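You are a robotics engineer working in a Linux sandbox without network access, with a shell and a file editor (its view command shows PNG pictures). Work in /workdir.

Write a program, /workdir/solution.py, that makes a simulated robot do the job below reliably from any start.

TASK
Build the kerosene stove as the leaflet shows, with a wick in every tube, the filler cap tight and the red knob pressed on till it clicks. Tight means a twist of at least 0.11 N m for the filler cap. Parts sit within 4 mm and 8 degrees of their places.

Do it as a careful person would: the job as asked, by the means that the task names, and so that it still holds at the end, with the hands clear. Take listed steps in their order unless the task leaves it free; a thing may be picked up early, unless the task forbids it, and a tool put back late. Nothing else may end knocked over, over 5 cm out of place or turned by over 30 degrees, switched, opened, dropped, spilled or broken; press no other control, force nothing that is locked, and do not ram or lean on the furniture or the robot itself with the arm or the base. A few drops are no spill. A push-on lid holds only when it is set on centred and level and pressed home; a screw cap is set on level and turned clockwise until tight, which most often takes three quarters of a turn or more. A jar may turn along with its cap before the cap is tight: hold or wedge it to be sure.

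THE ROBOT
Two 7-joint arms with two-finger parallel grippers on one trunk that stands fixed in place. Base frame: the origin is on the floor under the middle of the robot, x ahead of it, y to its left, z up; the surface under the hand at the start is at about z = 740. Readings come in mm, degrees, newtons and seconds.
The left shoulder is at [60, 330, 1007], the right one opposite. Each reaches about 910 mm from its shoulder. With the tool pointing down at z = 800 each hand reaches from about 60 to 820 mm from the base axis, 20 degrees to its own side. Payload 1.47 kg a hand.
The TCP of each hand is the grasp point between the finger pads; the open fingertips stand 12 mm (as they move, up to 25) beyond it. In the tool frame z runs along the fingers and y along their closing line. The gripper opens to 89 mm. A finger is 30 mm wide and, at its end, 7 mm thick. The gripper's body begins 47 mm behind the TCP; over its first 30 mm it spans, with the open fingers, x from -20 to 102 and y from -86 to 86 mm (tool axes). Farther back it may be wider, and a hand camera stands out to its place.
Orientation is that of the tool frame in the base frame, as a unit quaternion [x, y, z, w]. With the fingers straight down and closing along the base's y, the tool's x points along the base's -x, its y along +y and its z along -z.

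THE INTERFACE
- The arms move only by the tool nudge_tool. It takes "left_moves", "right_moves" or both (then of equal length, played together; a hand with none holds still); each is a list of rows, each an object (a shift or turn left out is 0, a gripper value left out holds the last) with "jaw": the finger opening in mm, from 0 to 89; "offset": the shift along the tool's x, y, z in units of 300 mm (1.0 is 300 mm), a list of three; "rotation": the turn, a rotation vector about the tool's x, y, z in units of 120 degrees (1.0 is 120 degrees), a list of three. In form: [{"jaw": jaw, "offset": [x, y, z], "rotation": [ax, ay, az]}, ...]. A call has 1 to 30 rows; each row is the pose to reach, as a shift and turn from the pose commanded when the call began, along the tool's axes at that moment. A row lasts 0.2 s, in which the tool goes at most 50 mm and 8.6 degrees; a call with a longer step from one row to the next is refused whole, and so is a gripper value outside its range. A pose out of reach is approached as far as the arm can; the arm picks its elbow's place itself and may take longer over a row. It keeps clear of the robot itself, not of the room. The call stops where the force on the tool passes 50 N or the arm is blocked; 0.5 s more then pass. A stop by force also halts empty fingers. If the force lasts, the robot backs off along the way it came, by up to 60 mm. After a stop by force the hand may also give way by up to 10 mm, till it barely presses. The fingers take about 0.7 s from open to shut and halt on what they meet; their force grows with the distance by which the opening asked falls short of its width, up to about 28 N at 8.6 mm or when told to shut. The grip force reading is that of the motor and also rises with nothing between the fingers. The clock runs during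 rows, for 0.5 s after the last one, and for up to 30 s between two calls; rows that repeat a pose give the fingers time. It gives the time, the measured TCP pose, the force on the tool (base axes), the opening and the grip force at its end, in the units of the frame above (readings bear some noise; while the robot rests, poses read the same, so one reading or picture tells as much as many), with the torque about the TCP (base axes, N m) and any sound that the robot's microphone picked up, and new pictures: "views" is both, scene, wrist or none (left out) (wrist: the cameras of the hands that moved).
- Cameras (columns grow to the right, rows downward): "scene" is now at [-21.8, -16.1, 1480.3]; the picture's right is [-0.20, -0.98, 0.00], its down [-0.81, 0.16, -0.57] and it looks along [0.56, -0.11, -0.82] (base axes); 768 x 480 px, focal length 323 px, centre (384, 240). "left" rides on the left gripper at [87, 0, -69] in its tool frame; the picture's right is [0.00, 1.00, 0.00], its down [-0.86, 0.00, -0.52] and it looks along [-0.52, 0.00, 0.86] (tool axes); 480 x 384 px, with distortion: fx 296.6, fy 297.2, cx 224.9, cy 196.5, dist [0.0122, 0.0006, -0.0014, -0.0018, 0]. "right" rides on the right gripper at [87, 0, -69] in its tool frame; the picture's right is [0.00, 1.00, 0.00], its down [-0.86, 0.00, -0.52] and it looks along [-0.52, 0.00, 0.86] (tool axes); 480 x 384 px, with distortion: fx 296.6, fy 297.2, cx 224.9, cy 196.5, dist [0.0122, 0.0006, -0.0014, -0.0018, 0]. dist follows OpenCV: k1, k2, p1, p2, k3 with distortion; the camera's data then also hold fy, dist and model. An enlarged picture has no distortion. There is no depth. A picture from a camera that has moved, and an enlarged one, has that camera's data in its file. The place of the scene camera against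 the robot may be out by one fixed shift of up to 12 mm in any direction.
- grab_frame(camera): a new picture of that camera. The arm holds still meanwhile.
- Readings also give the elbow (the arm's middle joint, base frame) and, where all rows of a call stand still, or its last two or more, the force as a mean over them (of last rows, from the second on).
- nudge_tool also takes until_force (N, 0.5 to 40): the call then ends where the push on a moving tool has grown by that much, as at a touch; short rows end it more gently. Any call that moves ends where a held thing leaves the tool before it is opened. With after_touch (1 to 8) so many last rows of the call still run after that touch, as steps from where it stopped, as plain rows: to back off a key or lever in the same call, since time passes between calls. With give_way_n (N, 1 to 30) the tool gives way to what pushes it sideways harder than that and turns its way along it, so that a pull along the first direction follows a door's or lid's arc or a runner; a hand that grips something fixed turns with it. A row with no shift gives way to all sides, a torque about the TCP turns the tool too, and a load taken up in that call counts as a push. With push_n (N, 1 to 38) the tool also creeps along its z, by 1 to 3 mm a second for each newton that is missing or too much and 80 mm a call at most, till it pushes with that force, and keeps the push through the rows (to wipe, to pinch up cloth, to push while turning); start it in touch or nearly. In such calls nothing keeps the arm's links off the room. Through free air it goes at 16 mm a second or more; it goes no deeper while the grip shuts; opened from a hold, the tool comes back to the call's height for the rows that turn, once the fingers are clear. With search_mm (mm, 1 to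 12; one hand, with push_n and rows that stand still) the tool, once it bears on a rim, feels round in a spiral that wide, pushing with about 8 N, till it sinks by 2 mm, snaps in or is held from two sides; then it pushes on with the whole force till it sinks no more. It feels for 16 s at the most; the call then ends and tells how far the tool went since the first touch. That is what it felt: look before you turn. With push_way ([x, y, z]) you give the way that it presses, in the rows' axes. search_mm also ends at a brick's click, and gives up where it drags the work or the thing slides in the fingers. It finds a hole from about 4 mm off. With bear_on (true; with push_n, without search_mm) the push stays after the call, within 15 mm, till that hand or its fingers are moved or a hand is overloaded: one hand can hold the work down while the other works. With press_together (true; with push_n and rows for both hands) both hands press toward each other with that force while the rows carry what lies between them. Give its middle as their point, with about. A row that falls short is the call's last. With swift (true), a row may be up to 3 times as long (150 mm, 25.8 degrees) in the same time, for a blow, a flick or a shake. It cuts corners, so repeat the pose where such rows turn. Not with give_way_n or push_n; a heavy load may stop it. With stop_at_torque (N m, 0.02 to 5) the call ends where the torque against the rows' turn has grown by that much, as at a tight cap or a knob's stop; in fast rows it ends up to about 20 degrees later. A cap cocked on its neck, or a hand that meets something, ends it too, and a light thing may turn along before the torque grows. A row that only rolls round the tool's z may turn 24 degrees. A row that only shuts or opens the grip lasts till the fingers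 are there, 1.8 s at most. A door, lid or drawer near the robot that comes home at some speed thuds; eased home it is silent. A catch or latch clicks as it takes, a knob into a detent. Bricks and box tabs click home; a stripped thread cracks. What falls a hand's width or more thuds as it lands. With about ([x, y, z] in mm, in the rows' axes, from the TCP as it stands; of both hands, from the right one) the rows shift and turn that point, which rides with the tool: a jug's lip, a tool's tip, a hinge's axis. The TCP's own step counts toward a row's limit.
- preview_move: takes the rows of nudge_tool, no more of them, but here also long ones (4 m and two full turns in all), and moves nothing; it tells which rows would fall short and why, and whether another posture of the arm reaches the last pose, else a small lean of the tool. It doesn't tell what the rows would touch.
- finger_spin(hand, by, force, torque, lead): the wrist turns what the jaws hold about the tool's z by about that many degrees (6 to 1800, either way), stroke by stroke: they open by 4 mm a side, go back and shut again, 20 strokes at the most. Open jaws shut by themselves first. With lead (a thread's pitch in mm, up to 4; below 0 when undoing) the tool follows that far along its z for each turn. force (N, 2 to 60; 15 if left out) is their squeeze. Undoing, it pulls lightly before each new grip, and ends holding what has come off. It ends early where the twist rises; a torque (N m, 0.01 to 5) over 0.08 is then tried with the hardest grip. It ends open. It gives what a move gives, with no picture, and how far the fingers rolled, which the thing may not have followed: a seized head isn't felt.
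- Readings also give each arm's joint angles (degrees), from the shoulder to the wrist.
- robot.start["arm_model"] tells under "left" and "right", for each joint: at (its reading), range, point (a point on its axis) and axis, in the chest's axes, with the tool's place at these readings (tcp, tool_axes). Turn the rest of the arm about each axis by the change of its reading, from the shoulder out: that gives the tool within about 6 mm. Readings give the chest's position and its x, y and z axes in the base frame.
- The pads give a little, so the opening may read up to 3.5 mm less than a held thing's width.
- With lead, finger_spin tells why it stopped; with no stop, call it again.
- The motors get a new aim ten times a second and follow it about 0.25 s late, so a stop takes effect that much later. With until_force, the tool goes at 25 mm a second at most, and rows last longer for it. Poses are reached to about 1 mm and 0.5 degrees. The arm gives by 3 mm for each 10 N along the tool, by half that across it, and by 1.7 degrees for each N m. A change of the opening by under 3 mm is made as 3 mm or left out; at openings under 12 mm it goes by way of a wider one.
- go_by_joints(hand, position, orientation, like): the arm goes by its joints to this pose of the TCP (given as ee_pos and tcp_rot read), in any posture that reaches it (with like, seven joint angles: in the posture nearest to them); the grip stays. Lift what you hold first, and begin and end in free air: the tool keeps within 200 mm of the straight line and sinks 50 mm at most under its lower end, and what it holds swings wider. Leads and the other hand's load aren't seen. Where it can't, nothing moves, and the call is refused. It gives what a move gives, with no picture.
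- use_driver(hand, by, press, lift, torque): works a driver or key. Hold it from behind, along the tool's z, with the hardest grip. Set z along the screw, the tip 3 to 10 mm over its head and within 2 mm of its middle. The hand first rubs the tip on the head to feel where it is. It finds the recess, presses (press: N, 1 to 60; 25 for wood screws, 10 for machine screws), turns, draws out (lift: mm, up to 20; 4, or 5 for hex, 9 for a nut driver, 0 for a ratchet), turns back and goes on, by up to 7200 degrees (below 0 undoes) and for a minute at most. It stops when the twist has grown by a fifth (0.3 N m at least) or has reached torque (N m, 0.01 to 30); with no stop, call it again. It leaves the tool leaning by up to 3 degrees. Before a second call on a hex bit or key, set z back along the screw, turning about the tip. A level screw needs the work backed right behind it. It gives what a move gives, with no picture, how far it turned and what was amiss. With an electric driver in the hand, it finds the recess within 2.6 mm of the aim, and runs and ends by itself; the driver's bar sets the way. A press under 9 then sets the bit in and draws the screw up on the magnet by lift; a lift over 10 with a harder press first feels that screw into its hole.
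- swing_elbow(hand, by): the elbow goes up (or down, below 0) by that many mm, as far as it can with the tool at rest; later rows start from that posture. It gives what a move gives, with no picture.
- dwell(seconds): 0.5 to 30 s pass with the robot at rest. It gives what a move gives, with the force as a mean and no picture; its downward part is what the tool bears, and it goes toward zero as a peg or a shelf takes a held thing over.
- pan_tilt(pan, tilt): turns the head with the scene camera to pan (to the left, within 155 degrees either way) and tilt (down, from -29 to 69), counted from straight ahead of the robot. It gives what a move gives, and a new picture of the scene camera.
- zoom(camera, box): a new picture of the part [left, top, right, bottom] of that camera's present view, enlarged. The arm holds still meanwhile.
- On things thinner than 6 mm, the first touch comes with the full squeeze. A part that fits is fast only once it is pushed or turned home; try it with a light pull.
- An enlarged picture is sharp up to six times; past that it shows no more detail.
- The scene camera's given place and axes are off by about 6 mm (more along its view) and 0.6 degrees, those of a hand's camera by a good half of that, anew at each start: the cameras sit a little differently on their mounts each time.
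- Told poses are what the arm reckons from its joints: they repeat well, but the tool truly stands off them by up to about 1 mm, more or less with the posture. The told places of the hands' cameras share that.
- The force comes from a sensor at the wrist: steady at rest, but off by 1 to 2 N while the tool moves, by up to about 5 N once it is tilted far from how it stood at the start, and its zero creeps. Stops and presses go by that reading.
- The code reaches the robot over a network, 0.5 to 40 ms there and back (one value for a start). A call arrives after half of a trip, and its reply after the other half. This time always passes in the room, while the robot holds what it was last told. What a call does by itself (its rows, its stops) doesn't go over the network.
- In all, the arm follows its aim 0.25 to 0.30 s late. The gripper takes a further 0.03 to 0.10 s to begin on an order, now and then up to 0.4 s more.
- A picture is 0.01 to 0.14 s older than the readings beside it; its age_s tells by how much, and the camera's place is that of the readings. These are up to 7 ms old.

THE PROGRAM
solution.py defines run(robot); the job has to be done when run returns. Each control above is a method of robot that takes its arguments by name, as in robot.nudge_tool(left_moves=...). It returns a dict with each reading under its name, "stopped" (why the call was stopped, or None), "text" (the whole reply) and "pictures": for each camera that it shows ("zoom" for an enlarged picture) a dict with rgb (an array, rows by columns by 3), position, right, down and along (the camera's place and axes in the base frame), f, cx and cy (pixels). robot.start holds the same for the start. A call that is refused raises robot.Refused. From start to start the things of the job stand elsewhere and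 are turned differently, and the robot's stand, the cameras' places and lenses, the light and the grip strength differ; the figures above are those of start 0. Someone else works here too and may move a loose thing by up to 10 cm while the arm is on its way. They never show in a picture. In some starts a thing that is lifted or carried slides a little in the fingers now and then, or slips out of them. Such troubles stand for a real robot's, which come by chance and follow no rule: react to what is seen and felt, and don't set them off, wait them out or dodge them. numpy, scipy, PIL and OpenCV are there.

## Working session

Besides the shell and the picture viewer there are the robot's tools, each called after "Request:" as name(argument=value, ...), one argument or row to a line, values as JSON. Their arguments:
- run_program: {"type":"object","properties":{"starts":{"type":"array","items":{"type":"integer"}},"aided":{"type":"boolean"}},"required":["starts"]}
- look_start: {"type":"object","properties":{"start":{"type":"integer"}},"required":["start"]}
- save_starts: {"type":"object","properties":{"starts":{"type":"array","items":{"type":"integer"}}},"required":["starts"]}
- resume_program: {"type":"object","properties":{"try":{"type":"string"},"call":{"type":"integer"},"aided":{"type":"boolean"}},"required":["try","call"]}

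Start 0 reads:
time: 0.0
left_ee_pos: [378.1, 101.6, 1096.0]
left_tcp_rot: [0.0, 1.0, 0.0, 0.0]
left_ft_force: [0.0, 0.0, 0.0]
left_ft_torque: [0.0, 0.0, 0.0]
left_width: 88.7
left_gripper_force: 0.1
left_joint angles: [50.7, -17.0, -12.5, 112.7, -3.6, 83.9, -140.9]
left_elbow: [45.0, 364.9, 1301.9]
right_ee_pos: [494.9, -290.5, 1014.2]
right_tcp_rot: [0.0, 1.0, 0.0, 0.001]
right_ft_force: [0.0, 0.0, 0.0]
right_ft_torque: [0.0, 0.0, 0.0]
right_width: 88.7
right_gripper_force: 0.2
right_joint angles: [73.8, -18.1, -61.3, 117.2, -16.6, 72.4, -161.1]
right_elbow: [85.8, -406.8, 1293.2]
chest position: [0.0, 0.0, 1006.9]
chest axes: [[1.0, 0.0004, 0.0], [-0.0004, 1.0, 0.0], [0.0, 0.0, 1.0]]
head pan, tilt: [-11.3, 55.5]
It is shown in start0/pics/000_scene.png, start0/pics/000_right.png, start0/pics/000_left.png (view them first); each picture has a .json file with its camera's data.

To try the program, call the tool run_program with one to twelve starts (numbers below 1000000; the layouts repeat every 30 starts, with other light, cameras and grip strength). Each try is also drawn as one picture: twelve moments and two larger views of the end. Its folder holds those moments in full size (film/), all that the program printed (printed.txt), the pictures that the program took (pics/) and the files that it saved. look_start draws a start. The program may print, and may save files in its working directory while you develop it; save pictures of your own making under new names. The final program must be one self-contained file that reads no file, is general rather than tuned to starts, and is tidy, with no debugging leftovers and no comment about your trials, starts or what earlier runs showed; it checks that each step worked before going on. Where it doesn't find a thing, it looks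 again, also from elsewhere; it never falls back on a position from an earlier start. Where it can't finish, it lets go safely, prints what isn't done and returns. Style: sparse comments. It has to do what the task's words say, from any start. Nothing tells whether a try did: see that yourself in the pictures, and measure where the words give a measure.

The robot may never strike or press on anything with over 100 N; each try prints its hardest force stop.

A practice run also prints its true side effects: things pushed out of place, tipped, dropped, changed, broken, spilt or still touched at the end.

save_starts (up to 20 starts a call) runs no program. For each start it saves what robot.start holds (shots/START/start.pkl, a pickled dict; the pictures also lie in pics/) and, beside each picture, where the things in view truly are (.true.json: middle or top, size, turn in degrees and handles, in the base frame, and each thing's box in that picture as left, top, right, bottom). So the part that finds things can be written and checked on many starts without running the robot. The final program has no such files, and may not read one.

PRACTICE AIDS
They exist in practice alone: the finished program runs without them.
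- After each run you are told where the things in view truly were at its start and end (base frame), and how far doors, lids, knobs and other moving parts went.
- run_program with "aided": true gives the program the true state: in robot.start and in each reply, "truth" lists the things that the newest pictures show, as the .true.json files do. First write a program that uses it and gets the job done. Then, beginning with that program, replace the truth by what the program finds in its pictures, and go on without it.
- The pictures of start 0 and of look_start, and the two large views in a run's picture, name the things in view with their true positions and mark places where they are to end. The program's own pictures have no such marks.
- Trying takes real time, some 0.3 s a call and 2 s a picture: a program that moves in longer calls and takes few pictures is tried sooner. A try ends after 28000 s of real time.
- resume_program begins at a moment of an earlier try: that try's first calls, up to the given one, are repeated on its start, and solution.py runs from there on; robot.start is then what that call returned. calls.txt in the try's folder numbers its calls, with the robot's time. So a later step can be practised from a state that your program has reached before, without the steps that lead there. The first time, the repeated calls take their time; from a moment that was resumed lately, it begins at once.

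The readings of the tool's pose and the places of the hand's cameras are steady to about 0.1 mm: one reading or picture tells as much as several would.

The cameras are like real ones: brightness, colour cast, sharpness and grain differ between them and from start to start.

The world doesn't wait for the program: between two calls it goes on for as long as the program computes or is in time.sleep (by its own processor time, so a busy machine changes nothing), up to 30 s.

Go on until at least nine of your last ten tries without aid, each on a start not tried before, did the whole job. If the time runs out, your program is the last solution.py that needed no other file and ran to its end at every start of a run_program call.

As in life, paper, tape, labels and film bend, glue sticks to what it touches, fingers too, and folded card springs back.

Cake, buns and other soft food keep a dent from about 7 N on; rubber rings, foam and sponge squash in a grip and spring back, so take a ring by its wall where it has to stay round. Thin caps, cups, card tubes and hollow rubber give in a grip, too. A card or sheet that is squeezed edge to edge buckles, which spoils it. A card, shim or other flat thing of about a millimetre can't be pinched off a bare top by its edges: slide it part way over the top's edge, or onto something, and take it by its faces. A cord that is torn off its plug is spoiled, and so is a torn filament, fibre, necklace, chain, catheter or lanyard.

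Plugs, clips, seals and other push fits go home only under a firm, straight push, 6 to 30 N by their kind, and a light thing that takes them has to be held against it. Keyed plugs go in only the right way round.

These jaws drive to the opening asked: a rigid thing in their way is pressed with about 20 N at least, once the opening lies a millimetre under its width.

```bash
cd /workdir; ls -laR . | head -50; for f in start0/pics/*.json; do echo $f; cat $f; echo; done; nproc; free -g; python3 -c "import cv2, numpy, scipy, sys; print(cv2.__version__, numpy.__version__, scipy.__version__, sys.version)"
```

```text
.:
total 16
drwxr-xr-x  4 agent agent 4096 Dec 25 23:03 .
drwxr-xr-x 22 root  root  4096 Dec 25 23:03 ..
drwxr-xr-x  2 agent agent 4096 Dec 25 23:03 pics
drwxr-xr-x  3 agent agent 4096 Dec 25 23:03 start0

./pics:
total 8
drwxr-xr-x 2 agent agent 4096 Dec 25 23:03 .
drwxr-xr-x 4 agent agent 4096 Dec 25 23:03 ..

./start0:
total 12
drwxr-xr-x 3 agent agent 4096 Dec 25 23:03 .
drwxr-xr-x 4 agent agent 4096 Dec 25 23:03 ..
drwxr-xr-x 2 agent agent 4096 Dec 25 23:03 pics

./start0/pics:
total 932
drwxr-xr-x 2 agent agent   4096 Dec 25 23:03 .
drwxr-xr-x 3 agent agent   4096 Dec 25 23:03 ..
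-rw-r--r-- 1 agent agent    269 Jan  1  1970 000_left.json
-rw-r--r-- 1 agent agent 270514 Jan  1  1970 000_left.png
-rw-r--r-- 1 agent agent    273 Jan  1  1970 000_right.json
-rw-r--r-- 1 agent agent 231200 Jan  1  1970 000_right.png
-rw-r--r-- 1 agent agent    195 Jan  1  1970 000_scene.json
-rw-r--r-- 1 agent agent 423880 Jan  1  1970 000_scene.png
start0/pics/000_left.json
{"position": [292.2, 100.9, 1165.1], "right": [-0.0001, 1.0, 0.0003], "down": [0.8563, 0.0, 0.5166], "along": [0.5166, 0.0004, -0.8563], "f": 296.6, "cx": 224.9, "cy": 196.5, "fy": 297.2, "dist": [0.0122, 0.0006, -0.0014, -0.0018, 0], "model": "radial", "age_s": 0.031}
start0/pics/000_right.json
{"position": [408.4, -290.9, 1084.0], "right": [-0.0004, 1.0, 0.0003], "down": [0.8555, 0.0003, 0.5178], "along": [0.5178, 0.0004, -0.8555], "f": 296.6, "cx": 224.9, "cy": 196.5, "fy": 297.2, "dist": [0.0122, 0.0006, -0.0014, -0.0018, 0], "model": "radial", "age_s": 0.036}
start0/pics/000_scene.json
{"position": [-21.8, -16.1, 1480.3], "right": [-0.1961, -0.9806, 0.0], "down": [-0.808, 0.1616, -0.5666], "along": [0.5556, -0.1111, -0.824], "f": 323.4, "cx": 384.0, "cy": 240.0, "age_s": 0.043}
2
               total        used        free      shared  buff/cache   available
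Mem:               3           0           3           0           0           3
Swap:              0           0           0
4.12.0 2.3.5 1.16.1 3.13.15 (main, Aug  5 2026, 12:25:43) [GCC 15.3.0]
```

View /workdir/start0/pics/000_scene.png

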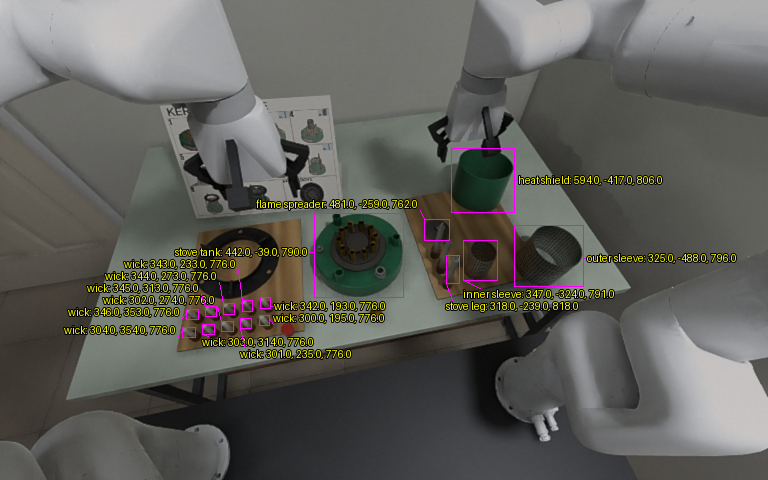

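View /workdir/start0/pics/000_right.png

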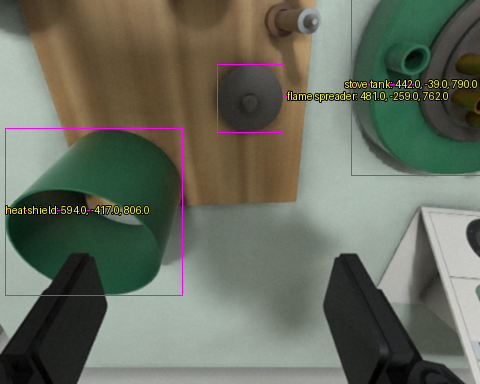

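View /workdir/start0/pics/000_left.png

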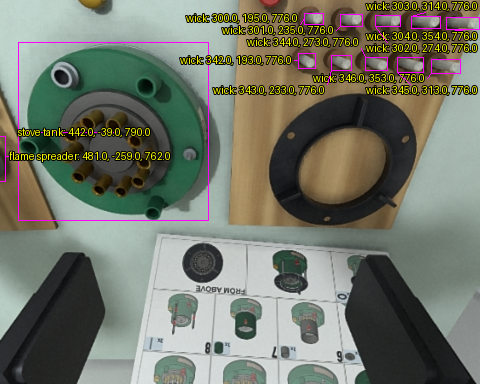

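Request:
save_starts(
  starts=[0,1,2,3,4,5,6,7,8,9,10,11,12,13,14,15,16,17,18,19],
)

```text
shots/0: start.pkl, pics/000_scene.true.json, pics/000_right.true.json, pics/000_left.true.json
shots/1: start.pkl, pics/000_scene.true.json, pics/000_right.true.json, pics/000_left.true.json
shots/2: start.pkl, pics/000_scene.true.json, pics/000_right.true.json, pics/000_left.true.json
shots/3: start.pkl, pics/000_scene.true.json, pics/000_right.true.json, pics/000_left.true.json
shots/4: start.pkl, pics/000_scene.true.json, pics/000_right.true.json, pics/000_left.true.json
shots/5: start.pkl, pics/000_scene.true.json, pics/000_right.true.json, pics/000_left.true.json
shots/6: start.pkl, pics/000_scene.true.json, pics/000_right.true.json, pics/000_left.true.json
shots/7: start.pkl, pics/000_scene.true.json, pics/000_right.true.json, pics/000_left.true.json
shots/8: start.pkl, pics/000_scene.true.json, pics/000_right.true.json, pics/000_left.true.json
shots/9: start.pkl, pics/000_scene.true.json, pics/000_right.true.json, pics/000_left.true.json
shots/10: start.pkl, pics/000_scene.true.json, pics/000_right.true.json, pics/000_left.true.json
shots/11: start.pkl, pics/000_scene.true.json, pics/000_right.true.json, pics/000_left.true.json
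shots/12: start.pkl, pics/000_scene.true.json, pics/000_right.true.json, pics/000_left.true.json
shots/13: start.pkl, pics/000_scene.true.json, pics/000_right.true.json, pics/000_left.true.json
shots/14: start.pkl, pics/000_scene.true.json, pics/000_right.true.json, pics/000_left.true.json
shots/15: start.pkl, pics/000_scene.true.json, pics/000_right.true.json, pics/000_left.true.json
shots/16: start.pkl, pics/000_scene.true.json, pics/000_right.true.json, pics/000_left.true.json
shots/17: start.pkl, pics/000_scene.true.json, pics/000_right.true.json, pics/000_left.true.json
shots/18: start.pkl, pics/000_scene.true.json, pics/000_right.true.json, pics/000_left.true.json
shots/19: start.pkl, pics/000_scene.true.json, pics/000_right.true.json, pics/000_left.true.json
```

Request:
look_start(
  start=1,
)

```text
time: 0.0
left_ee_pos: [365.1, 284.6, 1112.2]
left_tcp_rot: [0.001, 1.0, 0.0, 0.0]
left_ft_force: [0.0, 0.0, 0.0]
left_ft_torque: [0.0, 0.0, 0.0]
left_width: 88.7
left_gripper_force: 0.0
left_joint angles: [81.4, -52.6, -40.2, 119.6, -31.8, 103.2, -133.8]
left_elbow: [62.0, 541.1, 1217.0]
right_ee_pos: [386.9, -58.9, 1051.0]
right_tcp_rot: [0.0, 1.0, 0.0, 0.0]
right_ft_force: [0.0, 0.0, 0.0]
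right_ft_torque: [0.0, 0.0, 0.0]
right_width: 88.7
right_gripper_force: 0.1
right_joint angles: [35.8, -10.6, 3.5, 114.5, 0.7, 76.1, -140.9]
right_elbow: [56.0, -328.9, 1305.0]
chest position: [0.0, 0.0, 1007.1]
chest axes: [[1.0, 0.0, 0.0], [0.0, 1.0, 0.0], [0.0, 0.0, 1.0]]
head pan, tilt: [0.5, 55.0]
pictures: runs/002_start1/pics/000_scene.png, runs/002_start1/pics/000_right.png, runs/002_start1/pics/000_left.png
```

```bash
cd /workdir; ls shots/0 shots/0/pics; cat shots/0/pics/000_scene.true.json; echo; cat shots/0/pics/000_left.true.json; python3 -c "
import pickle
d=pickle.load(open('shots/0/start.pkl','rb'))
for k,v in d.items():
    if k=='pictures':
        for c,p in v.items(): print(c,{a:(b.shape if hasattr(b,'shape') else b) for a,b in p.items()})
    else: print(k,repr(v))
"
```

```text
shots/0:
pics
start.pkl

shots/0/pics:
000_left.json
000_left.png
000_left.true.json
000_right.json
000_right.png
000_right.true.json
000_scene.json
000_scene.png
000_scene.true.json
{"time_s": 0.0, "things": [{"name": "stove tank", "centre": [442.0, -39.0, 790.0], "size": [224.0, 224.0, 101.0], "yaw": 176.0, "tilt": 0, "foot_top_z": [740.0, 841.0], "box": [314, 213, 403, 297]}, {"name": "wick", "centre": [304.0, 354.0, 776.0], "size": [10.0, 10.0, 54.0], "yaw": -91.0, "tilt": 0, "foot_top_z": [749.0, 803.0], "box": [182, 327, 195, 337]}, {"name": "wick", "centre": [303.0, 314.0, 776.0], "size": [10.0, 10.0, 54.0], "yaw": -91.0, "tilt": 0, "foot_top_z": [749.0, 803.0], "box": [202, 324, 214, 334]}, {"name": "wick", "centre": [302.0, 274.0, 776.0], "size": [10.0, 10.0, 54.0], "yaw": -91.0, "tilt": 0, "foot_top_z": [749.0, 803.0], "box": [221, 321, 233, 331]}, {"name": "wick", "centre": [301.0, 235.0, 776.0], "size": [10.0, 10.0, 54.0], "yaw": -91.0, "tilt": 0, "foot_top_z":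 [749.0, 803.0], "box": [240, 318, 251, 328]}, {"name": "wick", "centre": [300.0, 195.0, 776.0], "size": [10.0, 10.0, 54.0], "yaw": -91.0, "tilt": 0, "foot_top_z": [749.0, 803.0], "box": [259, 315, 269, 325]}, {"name": "wick", "centre": [346.0, 353.0, 776.0], "size": [10.0, 10.0, 54.0], "yaw": -91.0, "tilt": 0, "foot_top_z": [749.0, 803.0], "box": [186, 309, 198, 319]}, {"name": "wick", "centre": [345.0, 313.0, 776.0], "size": [10.0, 10.0, 54.0], "yaw": -91.0, "tilt": 0, "foot_top_z": [749.0, 803.0], "box": [205, 306, 216, 316]}, {"name": "wick", "centre": [344.0, 273.0, 776.0], "size": [10.0, 10.0, 54.0], "yaw": -91.0, "tilt": 0, "foot_top_z": [749.0, 803.0], "box": [223, 303, 234, 314]}, {"name": "wick", "centre": [343.0, 233.0, 776.0], "size": [10.0, 10.0, 54.0], "yaw": -91.0, "tilt": 0, "foot_top_z": [749.0, 803.0], "box": [242, 300, 252, 311]}, {"name": "wick", "centre": [342.0, 193.0, 776.0], "size": [10.0, 10.0, 54.0], "yaw": -91.0, "tilt": 0, "foot_top_z": [749.0, 803.0], "box": [260, 297, 270, 308]}, {"name": "inner sleeve", "centre": [347.0, -324.0, 791.0], "size": [63.0, 63.0, 85.0], "yaw": 99.0, "tilt": 0, "foot_top_z": [749.0, 834.0], "box": [463, 240, 497, 280]}, {"name": "outer sleeve", "centre": [325.0, -488.0, 796.0], "size": [116.0, 116.0, 100.0], "yaw": 131.0, "tilt": 6, "foot_top_z": [738.0, 853.0], "box": [514, 225, 583, 286]}, {"name": "heat shield", "centre": [594.0, -417.0, 806.0], "size": [147.0, 147.0, 115.0], "yaw": -13.0, "tilt": 7, "foot_top_z": [738.0, 874.0], "box": [451, 148, 514, 212]}, {"name": "flame spreader", "centre": [481.0, -259.0, 762.0], "size": [70.0, 70.0, 27.0], "yaw": 93.0, "tilt": 0, "foot_top_z": [749.0, 776.0], "box": [424, 219, 449, 240]}, {"name": "stove leg", "centre": [318.0, -239.0, 818.0], "size": [14.0, 14.0, 138.0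], "yaw": -87.0, "tilt": 0, "foot_top_z": [749.0, 887.0], "box": [446, 255, 459, 283]}]}
{"time_s": 0.0, "things": [{"name": "stove tank", "centre": [442.0, -39.0, 790.0], "size": [224.0, 224.0, 101.0], "yaw": 176.0, "tilt": 0, "foot_top_z": [740.0, 841.0], "box": [18, 42, 208, 220]}, {"name": "wick", "centre": [304.0, 354.0, 776.0], "size": [10.0, 10.0, 54.0], "yaw": -91.0, "tilt": 0, "foot_top_z": [749.0, 803.0], "box": [446, 17, 479, 29]}, {"name": "wick", "centre": [303.0, 314.0, 776.0], "size": [10.0, 10.0, 54.0], "yaw": -91.0, "tilt": 0, "foot_top_z": [749.0, 803.0], "box": [411, 16, 440, 28]}, {"name": "wick", "centre": [302.0, 274.0, 776.0], "size": [10.0, 10.0, 54.0], "yaw": -91.0, "tilt": 0, "foot_top_z": [749.0, 803.0], "box": [375, 15, 400, 26]}, {"name": "wick", "centre": [301.0, 235.0, 776.0], "size": [10.0, 10.0, 54.0], "yaw": -91.0, "tilt": 0, "foot_top_z": [749.0, 803.0], "box": [340, 14, 362, 26]}, {"name": "wick", "centre": [300.0, 195.0, 776.0], "size": [10.0, 10.0, 54.0], "yaw": -91.0, "tilt": 0, "foot_top_z": [749.0, 803.0], "box": [304, 13, 323, 24]}, {"name": "wick", "centre": [346.0, 353.0, 776.0], "size": [10.0, 10.0, 54.0], "yaw": -91.0, "tilt": 0, "foot_top_z": [749.0, 803.0], "box": [431, 59, 460, 73]}, {"name": "wick", "centre": [345.0, 313.0, 776.0], "size": [10.0, 10.0, 54.0], "yaw": -91.0, "tilt": 0, "foot_top_z": [749.0, 803.0], "box": [397, 57, 423, 72]}, {"name": "wick", "centre": [344.0, 273.0, 776.0], "size": [10.0, 10.0, 54.0], "yaw": -91.0, "tilt": 0, "foot_top_z": [749.0, 803.0], "box": [365, 57, 387, 70]}, {"name": "wick", "centre": [343.0, 233.0, 776.0], "size": [10.0, 10.0, 54.0], "yaw": -91.0, "tilt": 0, "foot_top_z": [749.0, 803.0], "box": [331, 55, 351, 70]}, {"name": "wick", "centre": [342.0, 193.0, 776.0], "size": [10.0, 10.0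, 54.0], "yaw": -91.0, "tilt": 0, "foot_top_z": [749.0, 803.0], "box": [298, 53, 315, 68]}, {"name": "inner sleeve", "centre": [347.0, -324.0, 791.0], "size": [63.0, 63.0, 85.0], "yaw": 99.0, "tilt": 0, "foot_top_z": [749.0, 834.0]}, {"name": "outer sleeve", "centre": [325.0, -488.0, 796.0], "size": [116.0, 116.0, 100.0], "yaw": 131.0, "tilt": 6, "foot_top_z": [738.0, 853.0]}, {"name": "heat shield", "centre": [594.0, -417.0, 806.0], "size": [147.0, 147.0, 115.0], "yaw": -13.0, "tilt": 7, "foot_top_z": [738.0, 874.0]}, {"name": "flame spreader", "centre": [481.0, -259.0, 762.0], "size": [70.0, 70.0, 27.0], "yaw": 93.0, "tilt": 0, "foot_top_z": [749.0, 776.0], "box": [-34, 136, 5, 181]}, {"name": "stove leg", "centre": [318.0, -239.0, 818.0], "size": [14.0, 14.0, 138.0], "yaw": -87.0, "tilt": 0, "foot_top_z": [749.0, 887.0]}]}stopped None
text 'time: 0.0\nleft_ee_pos: [378.1, 101.6, 1096.0]\nleft_tcp_rot: [0.0, 1.0, 0.0, 0.0]\nleft_ft_force: [0.0, 0.0, 0.0]\nleft_ft_torque: [0.0, 0.0, 0.0]\nleft_width: 88.7\nleft_gripper_force: 0.1\nleft_joint angles: [50.7, -17.0, -12.5, 112.7, -3.6, 83.9, -140.9]\nleft_elbow: [45.0, 364.9, 1301.9]\nright_ee_pos: [494.9, -290.5, 1014.2]\nright_tcp_rot: [0.0, 1.0, 0.0, 0.001]\nright_ft_force: [0.0, 0.0, 0.0]\nright_ft_torque: [0.0, 0.0, 0.0]\nright_width: 88.7\nright_gripper_force: 0.2\nright_joint angles: [73.8, -18.1, -61.3, 117.2, -16.6, 72.4, -161.1]\nright_elbow: [85.8, -406.8, 1293.2]\nchest position: [0.0, 0.0, 1006.9]\nchest axes: [[1.0, 0.0004, 0.0], [-0.0004, 1.0, 0.0], [0.0, 0.0, 1.0]]\nhead pan, tilt: [-11.3, 55.5]'
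time 0.0
left_ee_pos [378.1, 101.6, 1096.0]
left_tcp_rot [0.0, 1.0, 0.0, 0.0]
left_ft_force [0.0, 0.0, 0.0]
left_ft_torque [0.0, 0.0, 0.0]
left_width 88.7
left_gripper_force 0.1
left_joint angles [50.7, -17.0, -12.5, 112.7, -3.6, 83.9, -140.9]
left_elbow [45.0, 364.9, 1301.9]
right_ee_pos [494.9, -290.5, 1014.2]
right_tcp_rot [0.0, 1.0, 0.0, 0.001]
right_ft_force [0.0, 0.0, 0.0]
right_ft_torque [0.0, 0.0, 0.0]
right_width 88.7
right_gripper_force 0.2
right_joint angles [73.8, -18.1, -61.3, 117.2, -16.6, 72.4, -161.1]
right_elbow [85.8, -406.8, 1293.2]
chest position [0.0, 0.0, 1006.9]
chest axes [[1.0, 0.0004, 0.0], [-0.0004, 1.0, 0.0], [0.0, 0.0, 1.0]]
head pan, tilt [-11.3, 55.5]
scene {'position': (3,), 'right': (3,), 'down': (3,), 'along': (3,), 'f': 323.4, 'cx': 384.0, 'cy': 240.0, 'age_s': 0.043, 'rgb': (480, 768, 3)}
right {'position': (3,), 'right': (3,), 'down': (3,), 'along': (3,), 'f': 296.6, 'cx': 224.9, 'cy': 196.5, 'fy': 297.2, 'dist': (5,), 'model': 'radial', 'age_s': 0.036, 'rgb': (384, 480, 3)}
left {'position': (3,), 'right': (3,), 'down': (3,), 'along': (3,), 'f': 296.6, 'cx': 224.9, 'cy': 196.5, 'fy': 297.2, 'dist': (5,), 'model': 'radial', 'age_s': 0.031, 'rgb': (384, 480, 3)}
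arm_model {'left': {'at': [50.66, -16.97, -12.46, 112.69, -3.64, 83.94, -140.87], 'range': [[-175.0, 175.0], [-116.0, 118.0], [-175.0, 175.0], [-3.0, 181.0], [-175.0, 175.0], [-95.0, 178.0], [-175.0, 175.0]], 'point': [[60.0, 330.0, 0.0], [60.0, 330.0, 0.0], [5.8, 396.1, 280.2], [45.6, 365.4, 295.2], [319.3, 149.2, 335.8], [319.3, 149.2, 335.8], [378.3, 101.3, 238.8]], 'axis': [[0.0, 0.0, -1.0], [0.7734, 0.634, 0.0], [0.185, -0.2257, -0.9565], [0.6244, 0.7786, -0.0629], [-0.7715, 0.6273, 0.106], [0.6309, 0.7759, 0.0001], [0.0003, -0.0004, 1.0]], 'slides': [False, False, False, False, False, False, False], 'tcp': [378.2, 101.3, 89.0], 'tool_axes': [[-1.0, -0.0003, 0.0003], [-0.0003, 1.0, 0.0004], [-0.0003, 0.0004, -1.0]]}, 'right': {'at': [73.8, -18.14, -61.27, 117.22, -16.63, 72.38, -161.09], 'range': [[-175.0, 175.0], [-116.0, 118.0], [-175.0, 175.0], [-3.0, 181.0], [-175.0, 175.0], [-95.0, 178.0], [-175.0, 175.0]], 'point': [[60.0, -330.0, 0.0], [60.0, -330.0, 0.0], [34.5, -417.6, 278.4], [85.4, -407.4, 286.3], [422.7, -315.3, 253.8], [422.7, -315.3, 253.8], [494.7, -290.6, 156.9]], 'axis': [[0.0, 0.0, 1.0], [-0.9603, 0.2791, 0.0], [-0.0869, -0.299, 0.9503], [-0.229, 0.9344, 0.273], [0.9019, 0.3091, -0.3016], [-0.3242, 0.946, 0.0001], [0.0011, 0.0005, -1.0]], 'slides': [False, False, False, False, False, False, False], 'tcp': [494.9, -290.5, 7.1], 'tool_axes': [[-1.0, -0.0002, -0.0011], [-0.0002, 1.0, 0.0005], [0.0011, 0.0005, -1.0]]}}
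```

View /workdir/runs/002_start1/pics/000_scene.png

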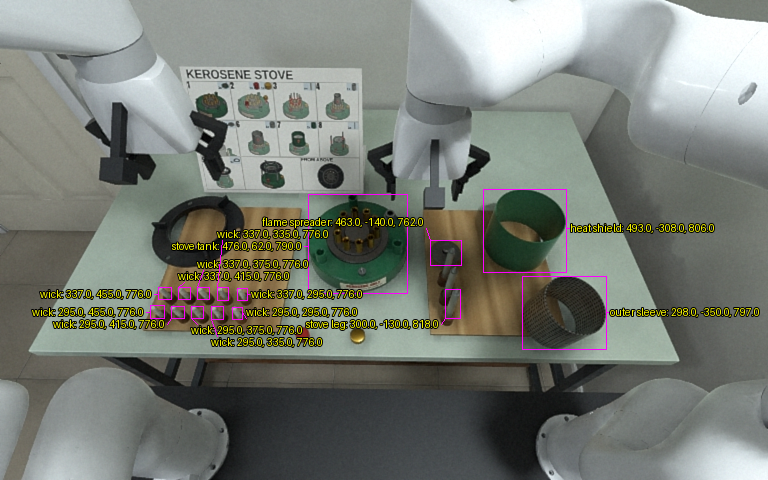

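Request:
save_starts(
  starts=[20,21,22,23,24,25,26,27,28,29],
)

```text
shots/20: start.pkl, pics/000_scene.true.json, pics/000_right.true.json, pics/000_left.true.json
shots/21: start.pkl, pics/000_scene.true.json, pics/000_right.true.json, pics/000_left.true.json
shots/22: start.pkl, pics/000_scene.true.json, pics/000_right.true.json, pics/000_left.true.json
shots/23: start.pkl, pics/000_scene.true.json, pics/000_right.true.json, pics/000_left.true.json
shots/24: start.pkl, pics/000_scene.true.json, pics/000_right.true.json, pics/000_left.true.json
shots/25: start.pkl, pics/000_scene.true.json, pics/000_right.true.json, pics/000_left.true.json
shots/26: start.pkl, pics/000_scene.true.json, pics/000_right.true.json, pics/000_left.true.json
shots/27: start.pkl, pics/000_scene.true.json, pics/000_right.true.json, pics/000_left.true.json
shots/28: start.pkl, pics/000_scene.true.json, pics/000_right.true.json, pics/000_left.true.json
shots/29: start.pkl, pics/000_scene.true.json, pics/000_right.true.json, pics/000_left.true.json
```

```bash
cd /workdir; mkdir -p dev view; cat > dev/mont.py <<'E'
import pickle, numpy as np, cv2, json
for g in range(5):
    ims=[]
    for s in range(g*6,g*6+6):
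        d=pickle.load(open(f'shots/{s}/start.pkl','rb'))
        im=d['scene']['rgb'][40:420,20:748].copy()
        cv2.putText(im,str(s),(5,25),0,1,(255,0,0),2)
        ims.append(im)
    M=np.vstack([np.hstack(ims[i:i+2]) for i in (0,2,4)])
    cv2.imwrite(f'view/m{g}.png',M[:,:,::-1])
for s in range(30):
    T={}
    for c in ('scene','left','right'):
        for t in json.load(open(f'shots/{s}/pics/000_{c}.true.json'))['things']:
            T[(t['name'],tuple(t['centre']))]=t
    print('---',s, 'wicks',sum(1 for k in T if k[0]=='wick'))
    w=[t for k,t in T.items() if k[0]=='wick']
    if w: print('   wick', np.min([t['centre'] for t in w],0), np.max([t['centre'] for t in w],0), w[0]['size'], w[0]['yaw'])
    for k,t in T.items():
        if k[0]!='wick': print('  ',t['name'],t['centre'],t['size'],t['yaw'],t['tilt'],t['foot_top_z'], {a:b for a,b in t.items() if a not in('name','centre','size','yaw','tilt','foot_top_z','box')} or '')
E
python3 dev/mont.py
```

```text
Traceback (most recent call last):
  File "/workdir/dev/mont.py", line 6, in <module>
    im=d['scene']['rgb'][40:420,20:748].copy()
       ~^^^^^^^^^
KeyError: 'scene'
```

View /workdir/view/m0.png

```text
The path /workdir/view/m0.png does not exist. Please provide a valid path.
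```

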